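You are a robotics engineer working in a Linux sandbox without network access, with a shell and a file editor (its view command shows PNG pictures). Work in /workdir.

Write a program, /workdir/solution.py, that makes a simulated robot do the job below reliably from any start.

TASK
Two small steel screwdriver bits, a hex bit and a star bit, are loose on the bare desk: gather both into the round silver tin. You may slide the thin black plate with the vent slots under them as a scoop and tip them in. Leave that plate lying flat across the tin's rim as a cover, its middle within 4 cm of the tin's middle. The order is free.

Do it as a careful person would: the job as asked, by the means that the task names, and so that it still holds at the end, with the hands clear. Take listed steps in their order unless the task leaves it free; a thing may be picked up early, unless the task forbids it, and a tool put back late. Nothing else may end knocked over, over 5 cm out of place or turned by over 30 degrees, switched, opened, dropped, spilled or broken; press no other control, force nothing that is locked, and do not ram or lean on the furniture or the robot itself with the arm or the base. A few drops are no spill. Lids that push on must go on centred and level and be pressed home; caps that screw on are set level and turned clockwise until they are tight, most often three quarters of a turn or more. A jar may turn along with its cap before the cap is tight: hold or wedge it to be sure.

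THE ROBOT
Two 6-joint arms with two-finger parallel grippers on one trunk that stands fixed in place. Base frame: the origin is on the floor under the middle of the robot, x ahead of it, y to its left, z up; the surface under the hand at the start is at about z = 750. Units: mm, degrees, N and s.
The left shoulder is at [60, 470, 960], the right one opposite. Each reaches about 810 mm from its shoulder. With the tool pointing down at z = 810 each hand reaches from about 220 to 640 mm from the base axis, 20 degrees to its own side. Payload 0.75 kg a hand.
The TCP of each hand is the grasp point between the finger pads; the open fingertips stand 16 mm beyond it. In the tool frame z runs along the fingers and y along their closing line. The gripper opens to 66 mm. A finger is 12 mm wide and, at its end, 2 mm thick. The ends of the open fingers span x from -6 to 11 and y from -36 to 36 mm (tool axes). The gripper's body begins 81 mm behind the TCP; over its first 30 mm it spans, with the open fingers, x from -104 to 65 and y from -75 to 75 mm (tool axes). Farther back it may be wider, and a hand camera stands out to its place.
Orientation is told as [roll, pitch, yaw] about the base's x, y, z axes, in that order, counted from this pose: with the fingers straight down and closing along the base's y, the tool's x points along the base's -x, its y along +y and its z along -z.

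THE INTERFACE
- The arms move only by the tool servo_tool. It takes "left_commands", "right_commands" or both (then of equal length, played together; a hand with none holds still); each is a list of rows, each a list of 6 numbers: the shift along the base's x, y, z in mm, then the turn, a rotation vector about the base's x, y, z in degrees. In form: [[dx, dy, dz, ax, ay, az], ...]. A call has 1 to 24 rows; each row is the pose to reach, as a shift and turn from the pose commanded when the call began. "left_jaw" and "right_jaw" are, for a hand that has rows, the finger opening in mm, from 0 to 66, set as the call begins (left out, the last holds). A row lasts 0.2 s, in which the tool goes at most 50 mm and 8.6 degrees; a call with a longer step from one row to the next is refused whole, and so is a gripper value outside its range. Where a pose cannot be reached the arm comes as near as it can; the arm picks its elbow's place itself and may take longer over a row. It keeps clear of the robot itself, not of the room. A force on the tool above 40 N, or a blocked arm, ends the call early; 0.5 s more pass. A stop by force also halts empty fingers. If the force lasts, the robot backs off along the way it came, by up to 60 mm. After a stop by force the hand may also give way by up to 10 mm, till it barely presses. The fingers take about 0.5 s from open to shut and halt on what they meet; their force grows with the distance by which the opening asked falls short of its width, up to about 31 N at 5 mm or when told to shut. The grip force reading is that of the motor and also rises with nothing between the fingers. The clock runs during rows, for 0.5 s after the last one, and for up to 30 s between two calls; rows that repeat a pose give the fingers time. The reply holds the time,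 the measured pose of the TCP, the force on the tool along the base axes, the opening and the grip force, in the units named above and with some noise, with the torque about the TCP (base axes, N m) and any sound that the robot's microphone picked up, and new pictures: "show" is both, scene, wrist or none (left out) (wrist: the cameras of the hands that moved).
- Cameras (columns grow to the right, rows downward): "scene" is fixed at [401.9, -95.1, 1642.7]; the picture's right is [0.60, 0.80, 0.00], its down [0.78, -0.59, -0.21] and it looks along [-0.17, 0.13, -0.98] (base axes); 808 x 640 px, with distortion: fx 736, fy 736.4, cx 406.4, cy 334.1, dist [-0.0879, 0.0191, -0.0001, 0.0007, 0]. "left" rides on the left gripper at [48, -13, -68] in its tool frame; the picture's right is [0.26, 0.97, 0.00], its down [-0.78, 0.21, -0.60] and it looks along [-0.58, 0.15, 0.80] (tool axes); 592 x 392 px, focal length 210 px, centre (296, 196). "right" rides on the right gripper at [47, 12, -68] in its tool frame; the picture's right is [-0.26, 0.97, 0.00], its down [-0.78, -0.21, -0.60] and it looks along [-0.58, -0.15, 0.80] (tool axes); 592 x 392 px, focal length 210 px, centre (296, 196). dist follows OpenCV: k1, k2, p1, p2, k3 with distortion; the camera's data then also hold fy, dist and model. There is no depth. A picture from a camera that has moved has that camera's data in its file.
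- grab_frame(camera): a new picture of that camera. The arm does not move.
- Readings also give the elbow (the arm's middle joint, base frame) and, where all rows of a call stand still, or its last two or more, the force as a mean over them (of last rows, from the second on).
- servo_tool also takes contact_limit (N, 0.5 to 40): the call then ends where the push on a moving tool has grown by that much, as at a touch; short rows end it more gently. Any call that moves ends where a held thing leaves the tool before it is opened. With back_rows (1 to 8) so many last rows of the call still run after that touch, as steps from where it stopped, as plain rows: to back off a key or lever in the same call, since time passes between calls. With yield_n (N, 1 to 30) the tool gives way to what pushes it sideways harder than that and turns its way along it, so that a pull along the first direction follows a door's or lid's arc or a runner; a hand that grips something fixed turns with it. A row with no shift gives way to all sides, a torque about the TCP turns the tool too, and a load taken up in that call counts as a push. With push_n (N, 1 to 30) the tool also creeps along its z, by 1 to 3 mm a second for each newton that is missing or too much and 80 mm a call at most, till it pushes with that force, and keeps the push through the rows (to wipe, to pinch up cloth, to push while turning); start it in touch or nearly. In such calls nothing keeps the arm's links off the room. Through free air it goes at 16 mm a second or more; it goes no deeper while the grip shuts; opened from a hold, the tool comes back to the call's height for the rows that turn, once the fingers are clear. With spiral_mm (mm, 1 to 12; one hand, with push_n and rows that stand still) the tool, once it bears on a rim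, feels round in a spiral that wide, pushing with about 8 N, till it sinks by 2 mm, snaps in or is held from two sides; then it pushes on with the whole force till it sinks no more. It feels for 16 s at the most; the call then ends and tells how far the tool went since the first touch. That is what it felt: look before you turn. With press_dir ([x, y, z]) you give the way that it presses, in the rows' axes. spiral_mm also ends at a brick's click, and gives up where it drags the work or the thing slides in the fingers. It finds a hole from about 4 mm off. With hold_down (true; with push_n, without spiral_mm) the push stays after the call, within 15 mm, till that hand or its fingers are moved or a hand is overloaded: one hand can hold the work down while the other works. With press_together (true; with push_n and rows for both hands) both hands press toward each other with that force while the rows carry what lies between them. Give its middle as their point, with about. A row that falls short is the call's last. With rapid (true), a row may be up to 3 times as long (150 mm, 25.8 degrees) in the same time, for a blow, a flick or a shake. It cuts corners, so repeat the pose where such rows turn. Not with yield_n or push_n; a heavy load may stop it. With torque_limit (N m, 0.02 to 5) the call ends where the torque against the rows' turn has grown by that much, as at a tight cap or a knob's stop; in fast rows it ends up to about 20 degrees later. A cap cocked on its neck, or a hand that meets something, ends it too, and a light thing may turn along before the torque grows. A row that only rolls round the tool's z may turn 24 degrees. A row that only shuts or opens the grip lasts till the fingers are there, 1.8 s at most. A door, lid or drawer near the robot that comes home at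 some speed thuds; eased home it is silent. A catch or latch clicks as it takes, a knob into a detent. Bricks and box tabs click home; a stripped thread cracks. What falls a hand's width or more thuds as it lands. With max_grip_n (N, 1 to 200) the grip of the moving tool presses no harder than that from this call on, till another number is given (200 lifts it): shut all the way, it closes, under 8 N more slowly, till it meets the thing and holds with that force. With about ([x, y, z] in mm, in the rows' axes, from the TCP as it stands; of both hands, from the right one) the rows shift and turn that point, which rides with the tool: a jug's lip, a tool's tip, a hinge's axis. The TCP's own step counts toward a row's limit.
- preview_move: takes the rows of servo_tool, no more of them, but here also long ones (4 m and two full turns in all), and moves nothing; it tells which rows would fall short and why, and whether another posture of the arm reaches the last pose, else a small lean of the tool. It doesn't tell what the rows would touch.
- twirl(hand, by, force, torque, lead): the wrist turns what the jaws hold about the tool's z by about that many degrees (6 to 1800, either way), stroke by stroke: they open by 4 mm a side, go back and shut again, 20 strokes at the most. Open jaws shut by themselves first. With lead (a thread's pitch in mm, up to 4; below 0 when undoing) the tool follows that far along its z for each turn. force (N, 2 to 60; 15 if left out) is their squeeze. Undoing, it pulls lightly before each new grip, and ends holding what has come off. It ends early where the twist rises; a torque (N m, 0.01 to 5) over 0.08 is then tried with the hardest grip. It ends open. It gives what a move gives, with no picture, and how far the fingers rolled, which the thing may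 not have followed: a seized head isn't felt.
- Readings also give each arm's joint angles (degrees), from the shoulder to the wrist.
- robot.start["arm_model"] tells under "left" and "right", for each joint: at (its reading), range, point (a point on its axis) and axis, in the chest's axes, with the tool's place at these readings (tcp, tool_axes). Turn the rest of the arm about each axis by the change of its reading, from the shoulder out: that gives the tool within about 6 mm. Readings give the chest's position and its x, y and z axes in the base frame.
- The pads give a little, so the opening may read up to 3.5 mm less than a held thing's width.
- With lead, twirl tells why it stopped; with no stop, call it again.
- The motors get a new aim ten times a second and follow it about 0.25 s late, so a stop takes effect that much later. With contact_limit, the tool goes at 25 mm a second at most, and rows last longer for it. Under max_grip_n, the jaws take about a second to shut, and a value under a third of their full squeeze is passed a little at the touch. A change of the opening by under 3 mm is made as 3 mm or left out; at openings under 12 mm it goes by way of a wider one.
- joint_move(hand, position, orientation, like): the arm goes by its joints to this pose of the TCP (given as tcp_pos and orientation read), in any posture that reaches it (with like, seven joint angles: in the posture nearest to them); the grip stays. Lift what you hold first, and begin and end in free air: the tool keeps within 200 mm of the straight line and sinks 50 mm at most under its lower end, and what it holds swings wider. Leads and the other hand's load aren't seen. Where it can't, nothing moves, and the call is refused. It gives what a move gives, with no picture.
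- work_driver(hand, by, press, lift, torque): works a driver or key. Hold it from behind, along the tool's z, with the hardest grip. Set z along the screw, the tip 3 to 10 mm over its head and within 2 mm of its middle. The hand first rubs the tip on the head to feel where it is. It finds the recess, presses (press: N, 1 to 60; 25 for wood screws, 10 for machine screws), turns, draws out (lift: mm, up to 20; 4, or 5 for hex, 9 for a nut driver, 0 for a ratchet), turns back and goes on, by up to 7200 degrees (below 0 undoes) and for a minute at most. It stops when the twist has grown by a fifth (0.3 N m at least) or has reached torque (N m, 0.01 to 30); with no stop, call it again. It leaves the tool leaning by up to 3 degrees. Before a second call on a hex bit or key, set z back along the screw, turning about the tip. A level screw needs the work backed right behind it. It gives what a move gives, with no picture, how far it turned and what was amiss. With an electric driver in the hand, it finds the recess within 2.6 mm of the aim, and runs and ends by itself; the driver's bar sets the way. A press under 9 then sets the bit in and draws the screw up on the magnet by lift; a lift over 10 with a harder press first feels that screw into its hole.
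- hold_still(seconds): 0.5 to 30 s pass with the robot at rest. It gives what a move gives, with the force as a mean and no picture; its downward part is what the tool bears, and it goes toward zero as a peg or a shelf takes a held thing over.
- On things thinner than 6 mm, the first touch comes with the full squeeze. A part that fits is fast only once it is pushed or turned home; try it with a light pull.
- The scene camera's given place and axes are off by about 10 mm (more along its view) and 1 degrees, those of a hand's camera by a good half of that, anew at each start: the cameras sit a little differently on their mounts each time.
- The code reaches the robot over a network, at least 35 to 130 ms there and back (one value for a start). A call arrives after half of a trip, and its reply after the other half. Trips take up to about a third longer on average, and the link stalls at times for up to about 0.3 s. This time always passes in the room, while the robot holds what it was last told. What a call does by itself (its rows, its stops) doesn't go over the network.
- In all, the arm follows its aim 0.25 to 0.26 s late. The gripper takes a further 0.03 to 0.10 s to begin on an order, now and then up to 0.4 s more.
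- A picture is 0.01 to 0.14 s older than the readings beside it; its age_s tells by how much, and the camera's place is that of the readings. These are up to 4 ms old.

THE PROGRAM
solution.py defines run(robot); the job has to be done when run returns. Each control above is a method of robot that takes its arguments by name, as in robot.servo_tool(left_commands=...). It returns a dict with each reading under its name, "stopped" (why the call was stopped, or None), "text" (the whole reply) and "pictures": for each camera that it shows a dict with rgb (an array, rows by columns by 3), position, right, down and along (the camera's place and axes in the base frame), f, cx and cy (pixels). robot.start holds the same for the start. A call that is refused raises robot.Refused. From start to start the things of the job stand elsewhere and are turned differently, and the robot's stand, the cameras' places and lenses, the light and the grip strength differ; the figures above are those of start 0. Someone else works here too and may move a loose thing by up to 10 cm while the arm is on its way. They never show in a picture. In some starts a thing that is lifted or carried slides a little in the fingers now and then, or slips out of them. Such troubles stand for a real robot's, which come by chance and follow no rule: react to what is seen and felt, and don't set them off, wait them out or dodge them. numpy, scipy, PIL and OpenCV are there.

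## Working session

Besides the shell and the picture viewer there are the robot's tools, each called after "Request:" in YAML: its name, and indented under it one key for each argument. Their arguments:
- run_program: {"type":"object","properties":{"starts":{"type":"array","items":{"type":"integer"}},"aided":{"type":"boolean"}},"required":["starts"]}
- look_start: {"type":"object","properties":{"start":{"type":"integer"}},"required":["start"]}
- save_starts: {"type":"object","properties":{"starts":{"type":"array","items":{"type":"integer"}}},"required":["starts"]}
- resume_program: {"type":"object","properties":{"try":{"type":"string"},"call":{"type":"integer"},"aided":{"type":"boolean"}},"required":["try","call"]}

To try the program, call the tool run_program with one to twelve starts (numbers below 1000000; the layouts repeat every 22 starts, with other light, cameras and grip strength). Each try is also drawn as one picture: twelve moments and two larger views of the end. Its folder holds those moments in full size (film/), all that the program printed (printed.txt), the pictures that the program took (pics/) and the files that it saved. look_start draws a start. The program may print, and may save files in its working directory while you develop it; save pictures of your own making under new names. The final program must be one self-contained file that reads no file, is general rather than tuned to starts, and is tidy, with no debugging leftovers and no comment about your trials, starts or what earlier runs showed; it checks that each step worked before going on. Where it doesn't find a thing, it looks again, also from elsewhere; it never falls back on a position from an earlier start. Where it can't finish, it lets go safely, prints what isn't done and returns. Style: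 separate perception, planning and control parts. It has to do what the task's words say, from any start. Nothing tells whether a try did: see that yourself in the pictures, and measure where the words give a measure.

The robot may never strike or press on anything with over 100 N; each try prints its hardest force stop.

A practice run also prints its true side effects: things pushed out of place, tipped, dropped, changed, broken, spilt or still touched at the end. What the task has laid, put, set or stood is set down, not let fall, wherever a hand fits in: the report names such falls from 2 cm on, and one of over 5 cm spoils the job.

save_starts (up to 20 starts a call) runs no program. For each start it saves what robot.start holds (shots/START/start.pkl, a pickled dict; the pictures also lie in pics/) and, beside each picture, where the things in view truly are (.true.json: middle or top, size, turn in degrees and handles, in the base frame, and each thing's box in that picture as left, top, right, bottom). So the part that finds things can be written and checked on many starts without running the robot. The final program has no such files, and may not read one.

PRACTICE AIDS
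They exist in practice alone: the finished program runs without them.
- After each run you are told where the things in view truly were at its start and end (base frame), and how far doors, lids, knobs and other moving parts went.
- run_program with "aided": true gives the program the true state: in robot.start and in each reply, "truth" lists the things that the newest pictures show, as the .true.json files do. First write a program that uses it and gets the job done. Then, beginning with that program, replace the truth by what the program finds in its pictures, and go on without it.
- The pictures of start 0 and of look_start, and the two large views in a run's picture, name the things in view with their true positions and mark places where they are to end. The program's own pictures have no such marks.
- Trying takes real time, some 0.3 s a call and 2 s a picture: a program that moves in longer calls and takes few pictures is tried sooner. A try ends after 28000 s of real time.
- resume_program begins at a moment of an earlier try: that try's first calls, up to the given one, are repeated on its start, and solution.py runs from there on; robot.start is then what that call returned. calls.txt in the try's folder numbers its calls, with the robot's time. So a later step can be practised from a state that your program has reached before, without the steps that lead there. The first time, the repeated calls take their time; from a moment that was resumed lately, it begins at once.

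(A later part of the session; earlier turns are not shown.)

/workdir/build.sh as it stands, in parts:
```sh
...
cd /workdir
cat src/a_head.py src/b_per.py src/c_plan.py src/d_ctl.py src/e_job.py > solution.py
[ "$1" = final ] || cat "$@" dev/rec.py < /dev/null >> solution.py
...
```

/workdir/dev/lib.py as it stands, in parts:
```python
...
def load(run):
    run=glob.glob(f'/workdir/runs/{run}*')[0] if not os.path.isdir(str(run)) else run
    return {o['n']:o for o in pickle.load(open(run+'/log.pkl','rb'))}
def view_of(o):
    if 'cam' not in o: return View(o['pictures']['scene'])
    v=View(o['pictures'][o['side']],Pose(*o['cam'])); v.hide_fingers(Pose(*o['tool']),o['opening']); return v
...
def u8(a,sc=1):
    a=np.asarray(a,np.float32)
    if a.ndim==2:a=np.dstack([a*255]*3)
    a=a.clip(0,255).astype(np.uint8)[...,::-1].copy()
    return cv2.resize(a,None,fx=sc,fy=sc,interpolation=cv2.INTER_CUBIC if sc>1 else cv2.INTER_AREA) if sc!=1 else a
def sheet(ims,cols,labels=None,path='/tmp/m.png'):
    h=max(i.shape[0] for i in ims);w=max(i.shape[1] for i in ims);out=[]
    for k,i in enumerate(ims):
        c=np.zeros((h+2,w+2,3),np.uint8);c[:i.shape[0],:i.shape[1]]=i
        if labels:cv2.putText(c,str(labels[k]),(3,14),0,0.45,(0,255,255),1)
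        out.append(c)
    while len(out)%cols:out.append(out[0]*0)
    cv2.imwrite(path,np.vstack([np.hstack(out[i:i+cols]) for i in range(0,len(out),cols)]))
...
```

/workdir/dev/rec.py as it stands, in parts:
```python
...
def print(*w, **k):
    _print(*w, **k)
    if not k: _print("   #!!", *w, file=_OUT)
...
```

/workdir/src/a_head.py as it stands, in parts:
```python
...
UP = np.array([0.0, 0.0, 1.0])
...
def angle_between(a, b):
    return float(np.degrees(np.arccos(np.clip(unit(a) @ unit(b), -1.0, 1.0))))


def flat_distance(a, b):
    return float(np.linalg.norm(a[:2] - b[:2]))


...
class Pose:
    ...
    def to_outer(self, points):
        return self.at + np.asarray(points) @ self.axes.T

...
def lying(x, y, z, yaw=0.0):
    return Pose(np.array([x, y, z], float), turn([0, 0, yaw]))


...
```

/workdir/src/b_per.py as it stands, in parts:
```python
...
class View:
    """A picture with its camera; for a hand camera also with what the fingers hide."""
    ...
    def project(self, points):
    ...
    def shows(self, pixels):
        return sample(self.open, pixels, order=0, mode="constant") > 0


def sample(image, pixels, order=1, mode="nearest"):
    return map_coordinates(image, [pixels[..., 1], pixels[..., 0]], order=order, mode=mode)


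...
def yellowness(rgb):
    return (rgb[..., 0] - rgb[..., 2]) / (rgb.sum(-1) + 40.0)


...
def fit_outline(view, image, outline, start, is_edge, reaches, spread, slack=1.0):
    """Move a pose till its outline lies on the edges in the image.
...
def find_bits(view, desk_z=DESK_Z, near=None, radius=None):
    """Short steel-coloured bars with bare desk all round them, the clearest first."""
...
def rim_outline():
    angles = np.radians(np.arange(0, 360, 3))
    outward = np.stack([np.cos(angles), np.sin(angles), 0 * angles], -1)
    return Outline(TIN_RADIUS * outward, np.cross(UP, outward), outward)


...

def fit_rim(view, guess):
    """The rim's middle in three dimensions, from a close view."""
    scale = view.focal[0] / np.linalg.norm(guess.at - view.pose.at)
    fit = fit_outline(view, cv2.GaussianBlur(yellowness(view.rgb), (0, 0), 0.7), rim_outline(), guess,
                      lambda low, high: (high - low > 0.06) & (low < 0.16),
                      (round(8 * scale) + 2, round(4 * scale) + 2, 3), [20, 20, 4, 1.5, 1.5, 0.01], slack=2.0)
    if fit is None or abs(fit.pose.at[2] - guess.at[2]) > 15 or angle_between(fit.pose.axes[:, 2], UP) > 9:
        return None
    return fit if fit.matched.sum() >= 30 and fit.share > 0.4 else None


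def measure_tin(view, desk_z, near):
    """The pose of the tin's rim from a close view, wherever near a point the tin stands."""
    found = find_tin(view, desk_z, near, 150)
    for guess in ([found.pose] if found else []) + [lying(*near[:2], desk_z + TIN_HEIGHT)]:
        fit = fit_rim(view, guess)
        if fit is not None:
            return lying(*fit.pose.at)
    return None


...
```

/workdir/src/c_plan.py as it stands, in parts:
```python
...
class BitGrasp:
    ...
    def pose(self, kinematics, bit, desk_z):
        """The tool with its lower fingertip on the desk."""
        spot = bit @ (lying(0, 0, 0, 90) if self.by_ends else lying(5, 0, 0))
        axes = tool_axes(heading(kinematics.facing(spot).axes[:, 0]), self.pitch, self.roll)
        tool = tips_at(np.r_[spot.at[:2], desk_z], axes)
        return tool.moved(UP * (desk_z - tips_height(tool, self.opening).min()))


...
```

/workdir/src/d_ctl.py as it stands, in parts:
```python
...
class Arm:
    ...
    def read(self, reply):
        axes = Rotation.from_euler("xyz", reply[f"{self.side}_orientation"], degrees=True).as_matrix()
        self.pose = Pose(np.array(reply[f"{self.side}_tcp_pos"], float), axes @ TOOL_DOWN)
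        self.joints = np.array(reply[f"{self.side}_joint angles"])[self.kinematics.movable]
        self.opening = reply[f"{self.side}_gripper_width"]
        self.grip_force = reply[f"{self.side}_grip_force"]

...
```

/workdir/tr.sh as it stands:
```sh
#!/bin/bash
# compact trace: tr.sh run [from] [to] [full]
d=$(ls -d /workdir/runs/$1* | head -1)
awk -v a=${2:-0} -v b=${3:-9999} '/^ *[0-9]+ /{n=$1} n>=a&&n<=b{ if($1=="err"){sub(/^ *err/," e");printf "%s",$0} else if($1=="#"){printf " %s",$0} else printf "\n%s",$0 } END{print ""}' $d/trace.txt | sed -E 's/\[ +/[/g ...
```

```bash
cd /workdir && ./tr.sh 011_start21 50 125 | cut -c1-200; cat > /tmp/b.py <<'E'
exec(open('/workdir/dev/lib.py').read())
ims=[];lab=[]
for r in ['21','0','13','9','11','2']:
    L=load('011_start'+r+'')if r!='2' else load('/workdir/runs/011_start2')
    n=[n for n,o in L.items() if 'cam' in o][-1]; o=L[n]
    ims.append(u8(view_of(o).rgb,0.8)); lab.append(f'{r} {n}'); print(r,n,[s[:2] for s in o['spy']])
sheet(ims,3,lab)
E
python3 /tmp/b.py
```

```text
 52 picture right # find_tin [403.2 -28 777.9] y0 s0.48 # fit_rim [401.2 -28.8 777.5] y0 n[1.8 -2.9] 70/70 # count_bits_in_tin 2
 54 picture scene # find_plate [348 138 751.5]] y0 s1.00 # plan_plate_pitch -10 # plan_plate_pitch -35
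 57 picture left # find_tin [396 -10 782.5] y0 s0.64 # fit_rim [397.7 -9.5 779.9] y-0 n[3.7 0.7] 85/92 # count_bits_in_tin 2
 61 picture left # find_plate [348 134 757]] y92 n[2.1 1.6] 138/138 # find_plate [348 144 784]] y92 n[2.1 1.6] 138/138 # covers False # plan_plate_shift None
 64 picture left # fit_plate [350.6 132.3 754.4]] 138/138
 68 picture left # fit_plate [351.5 133 754.4]] 138/138
 73 picture left # fit_plate [352 133.4 754.1]] 138/138 # grip error [-0.4 -1.7 -0.5 0.3 -0.2 -0.7]
 75 picture left # fit_plate [348.1 132.1 754.4]] 116/116
 82 picture left # fit_plate [397.2 -9.6 799.5]] 100/117 # tin_has_left False
 92 picture left # find_plate [383.7 -1.5 757]] y138 s0.63 # fit_plate None
 #!! Trying again: the plate is not where it was seen.
 94 picture scene # find_plate [392 -16 751.5] y126 s0.56 # plan_plate_pitch -15 # plan_plate_pitch -10
 98 picture right # find_plate [374 -4 752.4]] y156 s0.39 # fit_plate None
 #!! Trying again: the plate is not where it was seen.
102 picture scene # find_plate [392 -16 751.5] y126 s0.56 # plan_plate_pitch -15 # plan_plate_pitch -10
106 picture right # find_plate [374 -4 752.4]] y150 s0.39 # fit_plate None
 #!! Trying again: the plate is not where it was seen.
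110 picture scene # find_plate [392 -16 751.5] y126 s0.56 # plan_plate_pitch -15 # plan_plate_pitch -10
114 picture right # find_plate [374 -4 752.4]] y150 s0.40 # fit_plate None
 #!! Trying again: the plate is not where it was seen.
118 picture scene # find_plate [392 -16 751.5] y126 s0.56 # plan_plate_pitch -15 # plan_plate_pitch -10
122 picture right # find_plate [374 -4 752.4]] y156 s0.40 # fit_plate None
 #!! Trying again: the plate is not where it was seen.
21 178 [('find_plate', '[372.   -2.  752.4] y66 s0.37'), ('fit_plate', 'None'), ('find_plate', '[408.  -16.  779.4] y150 s0.39'), ('fit_plate', 'None')]
0 154 [('find_plate', '[387.8  13.3 753. ] y0 s0.44'), ('fit_plate', 'None'), ('find_plate', '[405.8 -22.7 780. ] y126 s0.65'), ('fit_plate', '[400.5 -26.1 780.1] y128 n[-0.8  0.7] 90/138'), ('covers', 'True')]
13 164 [('find_plate', '[356.  -80.  750.7] y150 s0.39'), ('fit_plate', 'None'), ('find_plate', '[ 346.  -122.   777.7] y90 s0.50'), ('fit_plate', 'None')]
9 406 [('find_plate', '[364.  38. 752.] y42 s0.43'), ('fit_plate', 'None'), ('find_plate', '[348.  68. 779.] y90 s0.38'), ('fit_plate', 'None')]
11 184 [('find_plate', '[402.  -10.  752.2] y36 s0.46'), ('fit_plate', 'None'), ('find_plate', '[416.  -12.  779.2] y114 s0.61'), ('fit_plate', 'None')]
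2 297 [('find_plate', '[418.  -42.  752.2] y48 s0.31'), ('fit_plate', 'None'), ('find_plate', '[406.  -32.  779.2] y120 s0.43'), ('fit_plate', 'None')]
```

View /tmp/m.png

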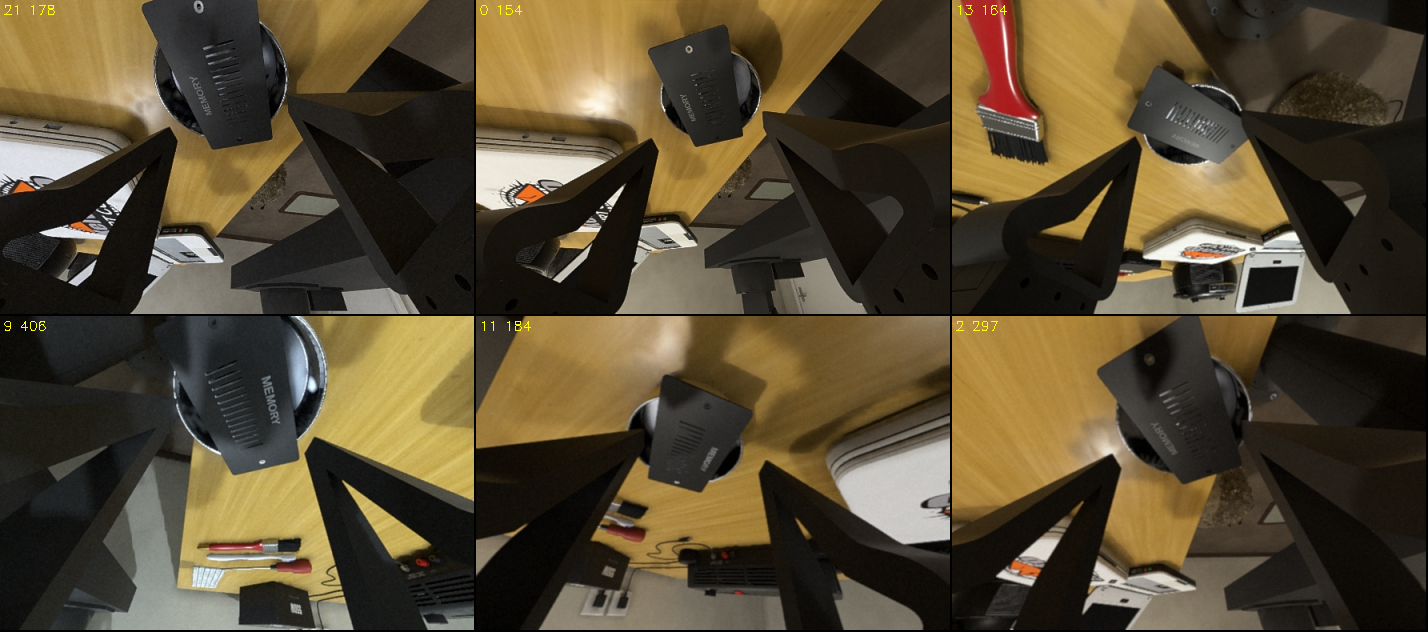

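```bash
cd /workdir && sed -i 's|^d=.*|d=/workdir/runs/$1; [ -d $d ] \|\| d=$(ls -d /workdir/runs/$1* \| head -1)|' tr.sh && python3 - <<'E'
p='/workdir/dev/lib.py'; s=open(p).read()
s=s.replace("    run=glob.glob(f'/workdir/runs/{run}*')[0] if not os.path.isdir(str(run)) else run\n","    run=f'/workdir/runs/{run}' if os.path.isdir(f'/workdir/runs/{run}') else glob.glob(f'/workdir/runs/{run}*')[0]\n")
open(p,'w').write(s)
E
./tr.sh 011_start9 0 75 | cut -c1-220; echo; grep -n "left the tool" runs/011_start9/trace.txt runs/011_start2/trace.txt | cut -c1-150; ./tr.sh 011_start2 0 62 | cut -c1-220
```

```text
 3 picture scene # find_tin [310 76 777] y0 s0.65 # find_bits [[391.2 94.8 752] y-0 s0.45; [419.5 -96.4 752] y-0 s0.41] # plan_bit_grasps [G(e0 p4 r0 o20.0 c2.6)] # plan_bit_grasps [G(e0 p-26 r15 o13.0 c15.3)] # plan_bit
 6 picture left # find_bits [[414.5 98.9 752] y-1 s0.44] # find_tin [333.3 84.2 777] y0 s0.15 # fit_rim [331.7 82 778.4] y0 n[-0.4 0.5] 34/39 # find_plate [352.5 180.9 751.5]] y89 n[0.8 0.9] 103/108 # find_plate [350.5 1
 8 picture left # find_bits [[415.3 100 752] y-1 s0.42]
 10 picture left # find_bits [[415.5 100.1 752] y0 s0.24]
 16 l p[425.6 102.1 801.5] o[0.6 4.5 0.3] Fz-7.9 w3.0 g27 e [-0.3 3.2 -7.7]
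 21 picture left # find_tin [327.7 78 777.7] y0 s0.16 # fit_rim None # fit_rim None
 #!! Trying again: the tin is not where it was seen.
 30 l p[426.2 101.4 829.4] o[0.4 4.6 0.8] Fz-7.9 w14.7 e [0.7 -0.2 -6.7]
 33 picture scene # find_tin [310 76 777] y0 s0.66 # find_bits [[391 92.6 752] y2 s0.42; [419.2 -96.4 752] y-0 s0.41] # plan_bit_grasps [G(e0 p4 r0 o20.0 c2.6)] # plan_bit_grasps [G(e0 p-26 r15 o13.0 c15.2)] # plan_bit_g
 36 picture left # find_bits [[414.3 96.6 752.7] y1 s0.45] # find_tin [333.3 82 777.7] y0 s0.17 # fit_rim [331.9 81.9 778.8] y0 n[-0.4 0.7] 33/41 # find_plate [352.3 180.6 752.2]] y89 n[0.7 1] 113/121 # find_plate [352.3
 38 picture left # find_bits [[415 97.6 752.7] y1 s0.42]
 40 picture left # find_bits [[415.3 97.7 752.7] y2 s0.29]
 46 l p[426.1 99.2 801.4] o[0.5 4.5 2.3] Fz-9.0 w3.0 g26 e [0.2 1.9 -7.5]
 51 picture left # find_tin [327.9 77.9 777.4] y0 s0.16 # fit_rim None # fit_rim None
 #!! Trying again: the tin is not where it was seen.
 60 l p[425.6 99.6 828] o[0.7 3.9 2.1] Fz-8.7 w15.0 e [-1.3 -0.1 -8]
 63 picture scene # find_tin [310 76 777] y0 s0.65 # find_bits [[392 92.9 752] y3 s0.42; [419.5 -96.4 752] y-0 s0.41] # plan_bit_grasps [G(e0 p4 r0 o20.0 c2.6)] # plan_bit_grasps [G(e0 p-26 r15 o13.0 c15.2)] # plan_bit_g
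 66 picture left # find_bits [[415.3 97.1 752.4] y3 s0.45] # find_tin [333.3 82.1 777.4] y0 s0.16 # fit_rim [331.8 82 779.1] y0 n[-0.3 0.3] 32/40 # find_plate [351.3 181.1 751.9]] y89 n[0.9 0.9] 112/120 # find_plate [353
 69 picture left # find_bits [[415.7 98.2 752.4] y3 s0.40]
 71 picture left # find_bits [[416.2 98.2 752.4] y4 s0.27]

runs/011_start9/trace.txt:637:263 l t381 p[366.3 127.3 813.4] o[  0.  -10.5 -70.4] Fz-0.9 w47.2 g0 stopped in row 6 (left hand): the held thing left t
runs/011_start9/trace.txt:638:   #!! Trying again: the left arm was stopped: stopped in row 6 (left hand): the held thing left the tool; the commanded
runs/011_start2/trace.txt:483:172 l t311 p[399.4 111.5 808.2] o[ -0.8 -14.5 -77.6] Fz0.2 w47.2 g0 stopped in row 4 (left hand): the held thing left th
runs/011_start2/trace.txt:484:   #!! Trying again: the left arm was stopped: stopped in row 4 (left hand): the held thing left the tool; the commanded
 3 picture scene # find_tin [374 -36 777] y0 s0.97 # find_bits [[447.3 99.7 752] y0 s0.40; [474 -89.2 752] y1 s0.38; [338 388.7 752] y89 s0.37; [546.6 -210.6 752] y55 s0.20] # plan_bit_grasps [] # plan_bit_grasps [G(e0 p
 6 picture right # find_bits [[497.5 -88.9 752] y2 s0.47; [507.9 -154.9 752] y24 s0.08] # find_tin None # fit_rim None # find_plate [549.5 -180.9 751.5]]
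 8 picture right # find_bits [[497 -88.4 752] y2 s0.43]
 10 picture right # find_bits [[497.3 -88.6 752] y-180 s0.33; [490.5 -102.2 752] y79 s0.06]
 21 picture right # find_tin [397.5 -35.7 777.7] y0 s0.40 # fit_rim [395.1 -34.6 779.2] y-0 n[1.2 1.5] 61/61
 26 picture right # find_tin [399.1 -36.6 777.7] y0 s0.57 # fit_rim [396.8 -37.4 779.9] y0 n[4.3 -2.2] 78/78 # count_bits_in_tin 1
 28 picture scene # find_tin [374 -36 777] y0 s0.96 # find_bits [[447.3 99.8 752] y0 s0.40; [338 388.5 752] y89 s0.28; [546.6 -210.6 752] y55 s0.20; [425.8 -357.8 752] y1 s0.19] # plan_bit_grasps [G(e0 p4 r0 o20.0 c2.7)]
 31 picture left # find_bits [[466.3 104.5 752] y2 s0.42; [427.1 47.6 752] y-103 s0.08] # find_tin None # fit_rim None # find_plate [400.3 182.5 751.5]] y92 n[1 -0.4] 86/86 # find_plate [400.3 154.5 778.5]]
 33 picture left # find_bits [[467.2 103.5 752] y3 s0.41]
 37 picture left # find_bits [[467.5 103 752] y3 s0.22]
 45 l p[478.6 102.9 801.6] o[-0.2 3.9 3.8] Fz-7.8 w2.9 g31 e [-1.1 -0.6 -7.2]
 51 picture left # find_tin [399 -33.3 777.2] y0 s0.32 # fit_rim [396.4 -31.7 776] y-0 n[0.6 0.5] 52/60
 56 picture left # find_tin [396.4 -33.7 777.2] y0 s0.39 # fit_rim [396.4 -32.4 776.8] y-0 n[3.6 0] 63/63 # count_bits_in_tin 0
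 61 picture scene # find_tin [374 -36 777] y0 s0.96 # find_bits [[338 388.8 752] y89 s0.29; [546.7 -210.6 752] y55 s0.20] # plan_bit_grasps [] # plan_bit_grasps [G(e0 p-6 r0 o20.0 c4.2)] # plan_bit_grasps [G(e0 p-6 r0 o2
```

```bash
cd /workdir && ./tr.sh 011_start2 62 75 | cut -c1-220; ./tr.sh 011_start2 158 200 full | cut -c1-170; ./tr.sh 011_start9 252 275 full | cut -c1-170; cat > /tmp/b.py <<'E'
exec(open('/workdir/dev/lib.py').read())
ims=[];lab=[]
for r,n in [('9',21),('2',56),('2',61),('2',64),('2',66),('2',68)]:
    L=load('011_start'+r)
    while 'pictures' not in L[n] or not L[n]['pictures']: n+=1
    im=u8(view_of(L[n]).rgb); 
    if im.shape[0]>400: im=im[248:,216:]
    ims.append(im); lab.append(f'{r} {n}')
sheet(ims,2,lab)
E
python3 /tmp/b.py
```

```text
 64 picture right # find_bits [[553.7 -213.2 752.7] y165 s0.19; [571.5 -208.6 752.7] y58 s0.14] # find_tin None # fit_rim None # find_plate None # find_plate None # plan_bit_grasps [G(e0 p-26 r0 o20.0 c18.7)]
 66 picture right # find_bits [[565 -214.2 752.7] y-46 s0.25; [569.7 -209.7 752.7] y-101 s0.06]
 68 picture right # find_bits []
 #!! Trying again: the bit is no longer where it was.
 72 picture scene # find_tin [374 -36 777] y0 s0.96 # find_bits [[338 388.8 752] y89 s0.28; [546.9 -215.5 752] y-161 s0.20; [425.8 -357.8 752] y1 s0.19] # plan_bit_grasps [] # plan_bit_grasps [G(e0 p4 r0 o20.0 c2.8)] # p
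 75 picture right # find_bits [[509.9 -226.9 752.7] y56 s0.13; [572.8 -209.9 752.7] y64 s0.12] # find_tin None # fit_rim None # find_plate None # find_plate None # plan_bit_grasps [G(e0 p-26 r15 o13.0 c36.4)]

158 l p[401.9 179.4 773.9] o[-1.1 -14.9 -88] Fz4.8 w65.9 e [1.2 -1.2 -0.4]
159 l p[402.2 180 774.5] o[-1 -14.6 -87.6] Fz-9.0 w65.9 e [1.5 -0.6 0.2]
160 l p[398.5 181.9 773.9] o[-1.3 -14.5 -88.1] Fz-8.2 w65.9 e [-2.2 1.3 -0.4]
161 l p[400.9 180.2 775.1] o[-1.3 -14.9 -87.8] Fz3.6 w65.9 e [0.2 -0.4 0.8]
162 picture left # fit_plate [400.8 183 751.9]] 109/109
163 l p[400.5 181.7 771.7] o[-1.4 -14.4 -87.8] Fz3.6 w65.9 e [-0.7 1 -0.4]
164 l p[401.9 181.7 769.4] o[-1 -14.4 -87.8] Fz5.9 w65.9 e [1.4 0 0.2]
165 l p[402.6 181.4 767.9] o[-0.8 -14.5 -87.8] Fz8.2 w65.9 e [0.7 -0.3 1]
166 l p[402.7 181.3 767.9] o[-0.8 -14.6 -87.9] Fz10.5 w65.9 e [0.1 -0.1 2.5]
167 picture left # fit_plate [401.1 183.1 751.9]] 109/109 # grip error [-0.5 1.2 -0.1 0.3 0.2 -0]
168 l p[400.6 180 767.6] o[-1.2 -14.7 -87.9] Fz10.6 w54.4 g31 
169 picture left # fit_plate [400.2 182 751.8]] 96/96
170 l p[401.4 180.5 807.7] o[-0.9 -14.4 -88] Fz-9.7 w54.4 g31 e [0.8 0.5 -3.7]
171 l p[401.9 165.1 809.1] o[-0.8 -14.3 -85.7] Fz2.4 w54.4 g31 e [0.8 -0.4 1.2]
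172 l p[399.4 111.5 808.2] o[-0.8 -14.5 -77.6] Fz0.2 w47.2 stopped in row 4 (left hand): the held thing left the tool; the commanded pose is now the measured one 
 #!! Trying again: the left arm was stopped: stopped in row 4 (left hand): the held thing left the tool; the commanded pose is now the measured one.
173 l p[399.3 111.6 808.2] o[-0.8 -14.5 -77.7] Fz-0.8 w65.2 
174 l p[397.7 111.8 842.3] o[-0.9 -14.8 -77.8] Fz-9.4 w65.2 e [-1.6 0.2 4]
175 l p[399.7 111.8 839] o[-0.6 -14.6 -77.5] Fz3.0 w65.2 e [0.4 0.2 0.7]
176 l p[231 390.5 1017] o[0.2 0.1 0] Fz0.6 w65.2 e [0.9 0.4 -3]
177 picture scene # find_plate [382 140 751.5]] y0 s0.96 # plan_plate_pitch -15 # plan_plate_pitch None
178 l p[312.5 165 943.6] o[-2.4 -9.8 -28.8] Fz-0.8 w65.2 e [1.7 1.2 1.1]
179 l p[390.1 -62.6 867.8] o[-0.4 -20 -58] Fz-2.1 w65.2 e [-0.6 0.2 -0.1] e [-0.6 0.2 -0.1]
180 l p[391.4 -63.2 838.1] o[0.1 -19.8 -58.1] Fz2.3 w65.2 e [0.7 -0.4 0.2]
181 picture left # find_tin [396 -34 777.2] y0 s0.47 # fit_rim [396.2 -32.8 776.1] y0 n[3 -2] 70/72 # count_bits_in_tin 1
182 l p[378.3 148.3 854.5] o[0.1 -15.3 -83.9] Fz-5.4 w65.2 e [-2.4 -4.4 1.8]
183 l p[381.6 154.8 823] o[-0.3 -15.4 -84.2] Fz6.1 w65.2 e [0.9 2.1 0.3]
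184 picture left # find_plate [400 144 751.7]] y99 n[1.3 -0.4] 128/128 # find_plate [390 172 778.7]] y99 n[1.2 -0.4] 128/128
185 l p[396.5 158.7 821.3] o[0.2 -14.8 -81.5] Fz1.0 w65.2 e [-1.3 1.5 -1.1]
186 picture left # find_plate [399.7 142.6 751.7]] y99 n[1.4 -0.4] 127/127 # find_plate [393.7 172.6 778.7]] y99 n[1.4 -0.3] 127/127 # covers False # plan_plate_shift Non
187 l p[402 140.3 787.1] o[-1.3 -14.4 -80.6] Fz2.7 w65.2 e [1.4 -1.6 -0.5]
188 l p[401 140.9 788.4] o[-1.3 -14.3 -81.2] Fz-8.3 w65.2 e [0.4 -1 0.8]
189 picture left # fit_plate [400 144 751.7]] 107/107
190 l p[399.9 142.9 773.1] o[-1.5 -14.5 -81.3] Fz5.4 w65.2 e [-0.7 1.3 -0.7]
191 l p[401.7 143.8 772.6] o[-1 -14.1 -80.4] Fz5.1 w65.2 e [1.1 2.2 -1.2]
192 l p[401.2 141.3 773.8] o[-1 -14.4 -81.3] Fz-0.9 w65.2 e [0.6 -0.3 -0]
193 picture left # fit_plate [400.3 144 751.5]] 109/109
194 l p[400.3 140.9 771.1] o[-1.4 -14.5 -81.3] Fz4.9 w65.2 e [-0.9 -0.4 -0.2]
195 l p[400.8 140.2 769.7] o[-1.3 -14.7 -81.3] Fz5.7 w65.2 e [0.5 -0.7 1.1]
196 l p[401.1 140 767.4] o[-1.3 -14.6 -81.3] Fz6.4 w65.2 e [0.3 -0.2 0.2]
197 l p[401.6 139.8 767.4] o[-1.1 -14.8 -81.4] Fz9.0 w65.5 e [0.5 -0.2 2.5]
198 l p[401.8 139.8 767.4] o[-1 -14.8 -81.5] Fz13.8 w65.9 g2 e [0.2 0 2.5]
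199 picture left # fit_plate [400.6 144.2 751.6]] 107/108 # grip error [2.1 0.3 -0.3 0.1 -0.4 -0.5]
200 l p[402.3 138.2 767.5] o[-0.9 -14.9 -81.4] Fz11.6 w54.4 g32 

252 picture left # fit_plate [406.4 196.1 752.4]] 105/105
253 l p[405.6 191.9 772] o[0.4 -10.8 -89.1] Fz4.7 w66.0 e [-0.6 0.3 0.3]
254 l p[405.5 192.1 769.4] o[0.3 -10.8 -89.1] Fz5.0 w66.0 e [-0.1 0.2 -0.1]
255 l p[404.8 192.2 768.1] o[0.2 -10.7 -89.2] Fz9.8 w66.0 e [-0.7 0.1 1.2]
256 l p[404.9 192.1 768] o[0.3 -10.8 -89.4] Fz15.2 w66.0 e [0.1 -0.1 2.4]
257 picture left # fit_plate [406.6 196.1 752.5]] 106/106 # grip error [0.5 -1.7 -0.3 0.1 0 -0.2]
258 l p[404.5 191.4 767.8] o[0.2 -10.8 -89.4] Fz15.7 w54.3 g27 
259 picture left # fit_plate [404.5 195.4 752.3]] 90/90
260 l p[404 192.5 803.3] o[-0.4 -10.3 -89.4] Fz-10.1 w54.3 g27 e [-0.5 1.1 -7.6]
261 l p[404.9 192.3 811.2] o[0.2 -10.6 -89] Fz-6.7 w54.3 g27 e [0.4 0.9 0.3]
262 l p[398.2 180.3 811.6] o[0.7 -10.6 -85.5] Fz-6.4 w54.3 g28 e [1.1 0.8 0.4]
263 l p[366.3 127.3 813.4] o[0 -10.5 -70.4] Fz-0.9 w47.2 stopped in row 6 (left hand): the held thing left the tool; the commanded pose is now the measured one 
 #!! Trying again: the left arm was stopped: stopped in row 6 (left hand): the held thing left the tool; the commanded pose is now the measured one.
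264 l p[366.3 126.8 813.5] o[-0.1 -10.7 -70.5] Fz-1.4 w65.3 
265 l p[363.8 128.6 827.4] o[-0.9 -9.5 -70.5] Fz-9.7 w65.3 e [-2.5 1.8 -10.5]
266 l p[367.3 127.7 837.6] o[0.1 -10.4 -70.4] Fz-6.7 w65.3 e [1 0.9 -0.3]
267 l p[229.8 389.2 1018.9] o[0.6 0.1 0] Fz-7.0 w65.3 e [-0.2 -1 -1.1]
268 picture scene # find_plate [360 144 751.5]] y0 s0.59 # plan_plate_pitch -10 # plan_plate_pitch None
269 l p[329.8 47.7 869.9] o[-0.6 -0.5 -57.4] Fz-0.5 w65.3 e [1.4 0.7 3.8]
270 l p[329.2 46.7 836.4] o[0.1 -0.6 -57.5] Fz5.6 w65.3 e [0.8 -0.3 0.3]
271 picture left # find_tin [332 78 777.5] y0 s0.29 # fit_rim [331.7 79.8 777.4] y-0 n[1.6 0] 60/83 # count_bits_in_tin 2
272 l p[353.8 153.4 849] o[0 -9.3 -66.3] Fz-4.7 w65.3 e [-1.6 -0.9 -3.3]
273 l p[355.9 153.6 826.1] o[0.1 -10.3 -66] Fz6.3 w65.3 e [0.5 -0.7 3.8]
274 picture left # find_plate [384 146 752]] y112 n[0.3 0.4] 138/138 # find_plate [370 164 779]] y112 n[0.3 0.5] 138/138
275 l p[378.8 159.2 822.4] o[-0.1 -10.1 -68.3] Fz2.7 w65.3 e [-0.4 0.9 -0.4]
```

View /tmp/m.png

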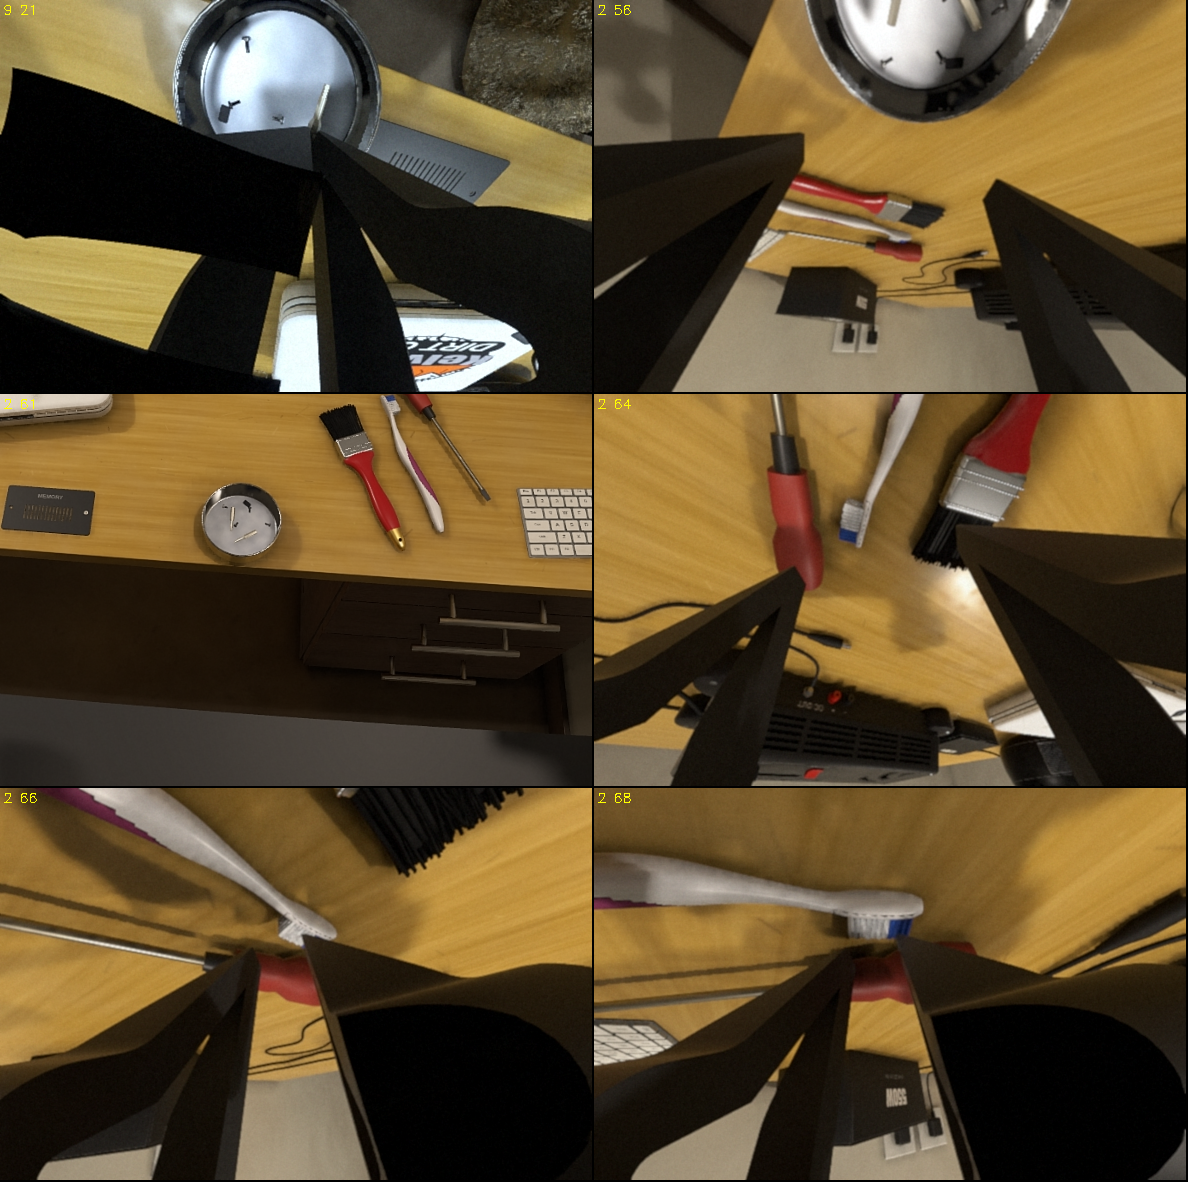

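```bash
cd /workdir && cat > dev/rimtest.py <<'E'
exec(open('/workdir/dev/lib.py').read())
import re
def cases(runs):
    for r in runs:
        L=load(r); good={}
        for n,o in L.items():
            for s in o.get('spy',[]):
                if s[0]=='fit_rim' and s[1]!='None' and 'cam' in o:
                    m=re.match(r'\[([^\]]*)\].* (\d+)/(\d+)',s[1]); 
                    if int(m[2])>=45: good.setdefault(o['side'],[]).append(np.array(m[1].split(),float))
        seen=set()
        for n,o in L.items():
            if 'cam' in o and o['side'] in good and any(s[0]=='fit_rim' for s in o.get('spy',[])) and not 50<o['opening']<58:
                key=(o['side'],)+tuple(np.round(o['tool'][0]/12))
                if key in seen: continue
                seen.add(key)
                yield r,n,o,np.median(good[o['side']],0)
RUNS=[os.path.basename(p) for p in sorted(glob.glob('/workdir/runs/01[0-9]_*'))]
E
cat > /tmp/c.py <<'E'
exec(open('/workdir/dev/rimtest.py').read())
def fit2(view, guess, k):
    scale = view.focal[0] / np.linalg.norm(guess.at - view.pose.at)
    rgb=cv2.GaussianBlur(view.rgb,(0,0),0.7)
    y=yellowness(rgb)
    fit = fit_outline(view, y, rim_outline(), guess, lambda low, high: (high - low > 0.06) & (low < 0.16),
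                      (round(8 * scale) + 2, round(4 * scale) + 2, 3), [20, 20, 4, 1.5, 1.5, 0.01], slack=2.0)
    if k and fit:
        fit = fit_outline(view, y-k*np.log(rgb[...,2]+20), rim_outline(), fit.pose, lambda low, high: (high - low > 0.07),
                      (4, 2), [20, 20, 4, 1.5, 1.5, 0.01], slack=2.0)
    return fit
rng=np.random.default_rng(0)
for r,n,o,rim in cases(RUNS):
    if flat_distance(o['tool'][0],rim)>110: continue
    v=view_of(o); g=lying(*(rim+[4,-3,0])); out=''
    for k in (0,0.15):
        f=fit2(v,g,k); out+=' | '+(f'{f.matched.sum():3d}/{f.seen.sum():3d} {f.pose.at-rim} t{angle_between(f.pose.axes[:,2],UP):.0f}' if f else 'None')
    bad=[]
    for d in [(22,0),(0,22),(-22,0),(0,-22),(60,60),(90,140)]:
        f=fit2(v,lying(*(rim+[*d,0])),0.15)
        if f and flat_distance(f.pose.at,rim)>8: bad.append((f.matched.sum(),round(f.share,2)))
    print(r[4:],n,f"w{o['opening']:.0f}",out,'bad',max(bad,default=''))
E
python3 /tmp/c.py | sed 's/np.int64//g;s/np.float64//g' | awk '{print}' | cut -c1-130 > /tmp/o.txt; wc -l /tmp/o.txt; sort -t'|' -k2,2n /tmp/o.txt | head -22; echo; grep -o 'bad.*' /tmp/o.txt | tr -d '()' | sort -k2,2n | tail -8
```

```text
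54 /tmp/o.txt
start2 6 w66  | None | None bad 
start9 21 w3  |   8/ 50 [ 7.6  1.1 11.3] t1 |  15/ 50 [ 7.7  2.1 11.1] t1 bad 
start9 97 w66  |  31/ 39 [-0.   2.1  1.6] t1 |  35/ 40 [0.2 1.6 3.7] t8 bad ((29), (0.31))
start13 36 w66  |  32/ 32 [ 0.5 -8.3  2.7] t0 |  32/ 32 [ 0.7 -8.2  2.6] t0 bad ((32), (1.0))
start9 6 w66  |  33/ 39 [-0.3  2.1  1.6] t1 |  32/ 38 [-0.4  2.3  9.5] t12 bad ((24), (0.24))
start13 36 w66  |  34/ 34 [-2.9 -6.5  2.5] t1 |  34/ 34 [-2.6 -6.4  2.6] t1 bad 
start11 6 w66  |  51/ 52 [-2.   0.8 -1.8] t1 |  52/ 52 [-1.9  0.7 -1.8] t1 bad ((46), (0.38))
start0 59 w66  |  52/ 52 [0.1 1.2 1.9] t0 |  52/ 52 [0.7 0.8 1.5] t0 bad 
start0 6 w66  |  52/ 55 [12.8 10.4 -2.6] t3 |  55/ 55 [13.  10.2 -3.4] t4 bad ((55), (1.0))
start2 51 w3  |  52/ 60 [ 0.1  0.5 -0.2] t1 |  57/ 58 [0.3 0.6 0.1] t2 bad 
start0 6 w66  |  54/ 57 [ 1.  -0.8 -4.2] t3 |  57/ 57 [ 1.2 -1.  -5.1] t5 bad ((35), (0.41))
start0 54 w3  |  56/ 64 [-0.4 -0.1  0.2] t2 |  46/ 63 [-0.4 -0.6  1. ] t3 bad 
start13 53 w3  |  56/ 61 [0.  0.  0.1] t1 |  54/ 61 [ 0.1 -0.2  0.6] t0 bad 
start13 51 w3  |  57/ 63 [-0.9 -0.  -0.3] t2 |  56/ 63 [-0.8 -0.4  0.2] t1 bad 
start21 47 w3  |  57/ 59 [ 1.   1.4 -0.7] t6 |  58/ 59 [ 1.   1.4 -0.8] t6 bad 
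start9 211 w66  |  57/ 71 [0.8 1.1 1. ] t6 |  59/ 73 [1.3 0.7 1.2] t6 bad ((35), (0.29))
start0 48 w3  |  58/ 63 [-1.1  0.6  0.2] t1 |  54/ 62 [-1.1  0.1  1.1] t3 bad 
start13 22 w3  |  58/ 75 [ 1.7  0.  -0.5] t5 |  70/ 74 [1.7 0.  0. ] t5 bad ((17), (0.24))
start0 27 w3  |  60/ 60 [-1.7 -1.8 -0.4] t1 |  59/ 61 [-1.5 -1.8 -0.1] t0 bad ((15), (0.47))
start13 52 w3  |  60/ 65 [-3.5  1.  -0.3] t2 |  54/ 64 [-3.3  0.7  0.1] t1 bad ((7), (0.11))
start21 44 w3  |  60/ 62 [ 0.6  0.7 -0.6] t6 |  60/ 62 [ 0.6  0.7 -0.5] t6 bad 
start13 23 w3  |  61/ 78 [5.2 0.1 0.1] t5 |  71/ 78 [5.1 0.3 0.8] t5 bad ((79), (0.66))

bad 38, 0.52
bad 44, 0.53
bad 46, 0.38
bad 47, 0.57
bad 55, 1.0
bad 59, 0.49
bad 67, 0.56
bad 79, 0.66
```

```bash
cd /workdir && cat > /tmp/c2.py <<'E'
exec(open('/tmp/c.py').read().split('rng=')[0])
o=load('011_start9')[21]; v=view_of(o); rim=np.array([331.7,80,777.4])
im=u8(v.rgb*(0.5+0.5*v.open[...,None]),2)
for p in v.project(lying(*rim).to_outer(rim_outline().points)): cv2.circle(im,(int(p[0]*2+.5),int(p[1]*2+.5)),1,(0,0,255),-1)
rgb=cv2.GaussianBlur(v.rgb,(0,0),0.7)
y=u8(yellowness(rgb)*1.5+0.4,2); b=u8(np.log(rgb[...,2]+20)/3-0.9,2)
sheet([i[:340,280:840] for i in (im,y,b)],3)
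print(o['tool'][0],o['cam'][0],o['mounts'])
E
python3 /tmp/c2.py
```

```text
[336.2  92.6 809.4] [308.2  79.  870.9] 2
```

View /tmp/m.png

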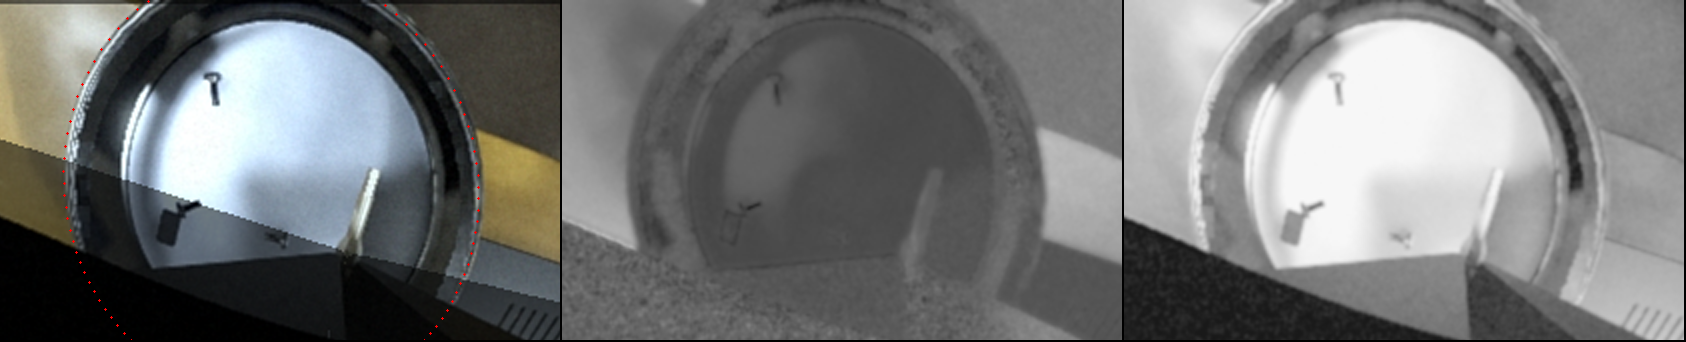

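```bash
cd /workdir && python3 - <<'E'
p='src/b_per.py'; s=open(p).read()
a=s.index('def fit_rim'); b=s.index('def measure_tin')
s=s[:a]+'''def fit_rim(view, guess):
    """The rim's middle in three dimensions, from a close view and a guess that may be 2 cm off."""
    yellow, outline = cv2.GaussianBlur(yellowness(view.rgb), (0, 0), 0.7), rim_outline()
    middles = guess.at + np.array(list(product(np.arange(-21, 22, 1.5), np.arange(-21, 22, 1.5), (-4, 0, 4))))
    inner, outer = (view.project(middles[:, None] + outline.points + way * outline.outward) for way in (-1.5, 1.5))
    rises = np.clip(sample(yellow, outer) - sample(yellow, inner), -0.03, 0.09) * view.shows(outer)
    fit = fit_outline(view, yellow, outline, lying(*middles[np.argmax(rises.sum(1))]),
                      lambda low, high: (high - low > 0.04) & (low < 0.16), (4, 3),
                      [20, 20, 4, 1.5, 1.5, 0.01], slack=2.0)
    if fit is None or abs(fit.pose.at[2] - guess.at[2]) > 15 or angle_between(fit.pose.axes[:, 2], UP) > 9:
        return None
    return fit if fit.matched.sum() >= 28 and fit.share > 0.5 else None


'''+s[b:]
open(p,'w').write(s)
E
cat > /tmp/c.py <<'E'
exec(open('/workdir/dev/rimtest.py').read())
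for r,n,o,rim in cases(RUNS):
    v=view_of(o); out=''
    t0=time.time();f=fit_rim(v,lying(*(rim+[4,-3,0])));dt=time.time()-t0
    out+=' | '+(f'{f.matched.sum():3d}/{f.seen.sum():3d} {f.pose.at-rim} t{angle_between(f.pose.axes[:,2],UP):.0f}' if f else '0 None')
    bad=[]
    for d in [(35,0),(0,35),(-35,0),(0,-35),(60,60),(90,140),(130,170),(60,-150),(-30,150)]:
        g=fit_rim(v,lying(*(rim+[*d,0])))
        if g and flat_distance(g.pose.at,f.pose.at if f else rim)>8: bad.append((int(g.matched.sum()),round(float(g.share),2),d))
    print(r[4:],n,f"w{o['opening']:.0f} d{flat_distance(o['tool'][0],rim):.0f}",out,'bad',max(bad,default=''))
print(dt)
E
python3 /tmp/c.py | cut -c1-130 > /tmp/o.txt; wc -l /tmp/o.txt; tail -1 /tmp/o.txt; sort -t'|' -k2,2n /tmp/o.txt | awk '{d=substr($4,2)+0; if(d<115)print}' | head -14; echo; grep 'bad (' /tmp/o.txt | head -20
```

```text
69 /tmp/o.txt
0.05512285232543945
0.05512285232543945
start2 6 w66 d102  | 0 None bad 
start9 97 w66 d72  | 0 None bad 
start11 35 w66 d112  |  28/ 28 [1.7 3.3 0. ] t3 bad 
start9 21 w3 d13  |  31/ 41 [-0.7  0.7  0.4] t1 bad 
start13 36 w66 d100  |  32/ 32 [ 0.4 -8.3  1.7] t0 bad 
start13 36 w66 d95  |  34/ 34 [-2.9 -6.5  1.6] t1 bad 
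start9 6 w66 d71  |  34/ 39 [-0.3  2.1  0.5] t1 bad 
start21 31 w66 d112  |  35/ 44 [-0.5  6.6 -5.9] t0 bad 
start0 59 w66 d48  |  52/ 52 [0.3 1.1 1.6] t0 bad 
start11 6 w66 d79  |  52/ 52 [-1.9  0.5 -2.3] t1 bad 
start0 6 w66 d94  |  54/ 55 [12.9 10.2 -3.3] t3 bad 
start0 6 w66 d78  |  57/ 57 [ 1.1 -1.  -4.6] t3 bad 
start2 51 w3 d12  |  57/ 59 [ 0.2  0.5 -0.2] t1 bad 
```

```bash
cd /workdir && sed -i 's/fit.matched.sum() >= 28 and fit.share > 0.5/fit.matched.sum() >= 22 and fit.share > 0.55/' src/b_per.py && python3 /tmp/c.py | cut -c1-130 > /tmp/o.txt;  sort -t'|' -k2,2n /tmp/o.txt | awk '{d=substr($4,2)+0; if(d<115)print}' | head -5; grep 'bad (' /tmp/o.txt | head -20
cat > /tmp/d.py <<'E'
exec(open('/workdir/dev/lib.py').read())
RUNS=[os.path.basename(p) for p in sorted(glob.glob('/workdir/runs/01[0-9]_*'))]
ims=[];lab=[];keys=set()
for r in RUNS:
    L=load(r)
    for n,o in L.items():
        if not any(s[0]=='find_bits' for s in o.get('spy',[])): continue
        if 'cam' in o and o['opening']<60: continue
        v=view_of(o)
        fs=find_bits(v,o['desk_z'],o['tool'][0],75) if 'cam' in o else find_bits(v)
        for f in fs:
            k=(r,'cam' in o)+tuple(np.round(f.pose.at[:2]/15))
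            if k in keys or f.score<0.1: continue
            keys.add(k)
            al,ac=np.meshgrid(np.arange(-28,28,0.5),np.arange(-14,14,0.5))
            px=v.project(f.pose.to_outer(np.stack([al,ac,0*al],-1))).astype(np.float32)
            ims.append((f.score,'cam' in o,u8(cv2.remap(v.rgb,px,None,cv2.INTER_LINEAR))))
ims.sort(key=lambda t:(t[1],t[0]))
sheet([t[2] for t in ims],12,[f"{'h' if t[1] else 's'}{t[0]:.2f}" for t in ims])
E
python3 /tmp/d.py
```

```text
0.06004738807678223
start2 6 w66 d102  | 0 None bad 
start9 97 w66 d72  | 0 None bad 
start11 35 w66 d112  |  28/ 28 [1.7 3.3 0. ] t3 bad 
start9 21 w3 d13  |  31/ 41 [-0.7  0.7  0.4] t1 bad 
```

View /tmp/m.png

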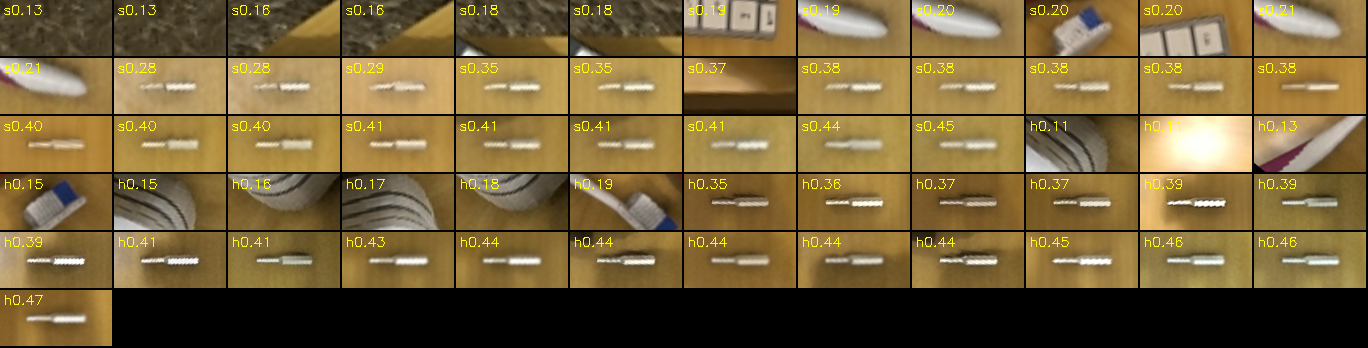

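```bash
cd /workdir && cat > /tmp/d.py <<'E'
exec(open('/workdir/dev/lib.py').read())
RUNS=[os.path.basename(p) for p in sorted(glob.glob('/workdir/runs/01[0-9]_*'))]
def feat(v,pose):
    al,ac=np.meshgrid(np.arange(-21,21.1,0.5),np.arange(-8,8.1,0.5))
    px=v.project(pose.to_outer(np.stack([al,ac,0*al],-1))).astype(np.float32)
    p=cv2.remap(v.rgb,px,None,cv2.INTER_LINEAR); y=yellowness(p); seen=v.shows(px)
    core=np.median(y[(np.abs(al)<12)&(np.abs(ac)<1.1)])
    parts=[(np.abs(al)<14)&(s*ac>4.5)&(t*al>0) for s in(-1,1) for t in (-1,1)]+[(s*al>17.5)&(np.abs(ac)<4) for s in (-1,1)]
    ys=np.sort([np.percentile(y[m&seen],25) for m in parts if (m&seen).sum()>5])
    return core,ys
rows=[];keys=set()
def add(v,fs,tag):
    for f in fs:
        k=tag+tuple(np.round(f.pose.at[:2]/15))
        if k in keys: continue
        keys.add(k); c,ys=feat(v,f.pose)
        al,ac=np.meshgrid(np.arange(-24,24,0.6),np.arange(-12,12,0.6))
        px=v.project(f.pose.to_outer(np.stack([al,ac,0*al],-1))).astype(np.float32)
        q=(ys[0]-c)/max(ys[-1]-c,0.03)
        rows.append((q,f.score,ys[0]-c,u8(cv2.remap(v.rgb,px,None,cv2.INTER_LINEAR))))
for r in RUNS:
    L=load(r)
    for n,o in L.items():
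        if not any(s[0]=='find_bits' for s in o.get('spy',[])): continue
        if 'cam' in o and o['opening']<60: continue
        v=view_of(o)
        add(v,find_bits(v,o['desk_z'],o['tool'][0],75) if 'cam' in o else find_bits(v),(r,'cam' in o))
for s in range(40):
    st=pickle.load(open(f'/workdir/shots/{s}/start.pkl','rb')); v=View(st['pictures']['scene']); add(v,find_bits(v),(s,))
rows.sort(key=lambda t:t[0]); print(len(rows))
rows=[t for t in rows if t[0]>0.15 and t[0]<0.8]
ims=[]
for q,s,d,im in rows:
    im=np.vstack([im,np.zeros((14,80,3),np.uint8)]); cv2.putText(im,f'{q*100:.0f} {s*100:.0f} {d*100:.0f}',(2,51),0,0.4,(0,255,255),1); ims.append(im)
sheet(ims,16)
E
python3 /tmp/d.py
```

```text
175
```

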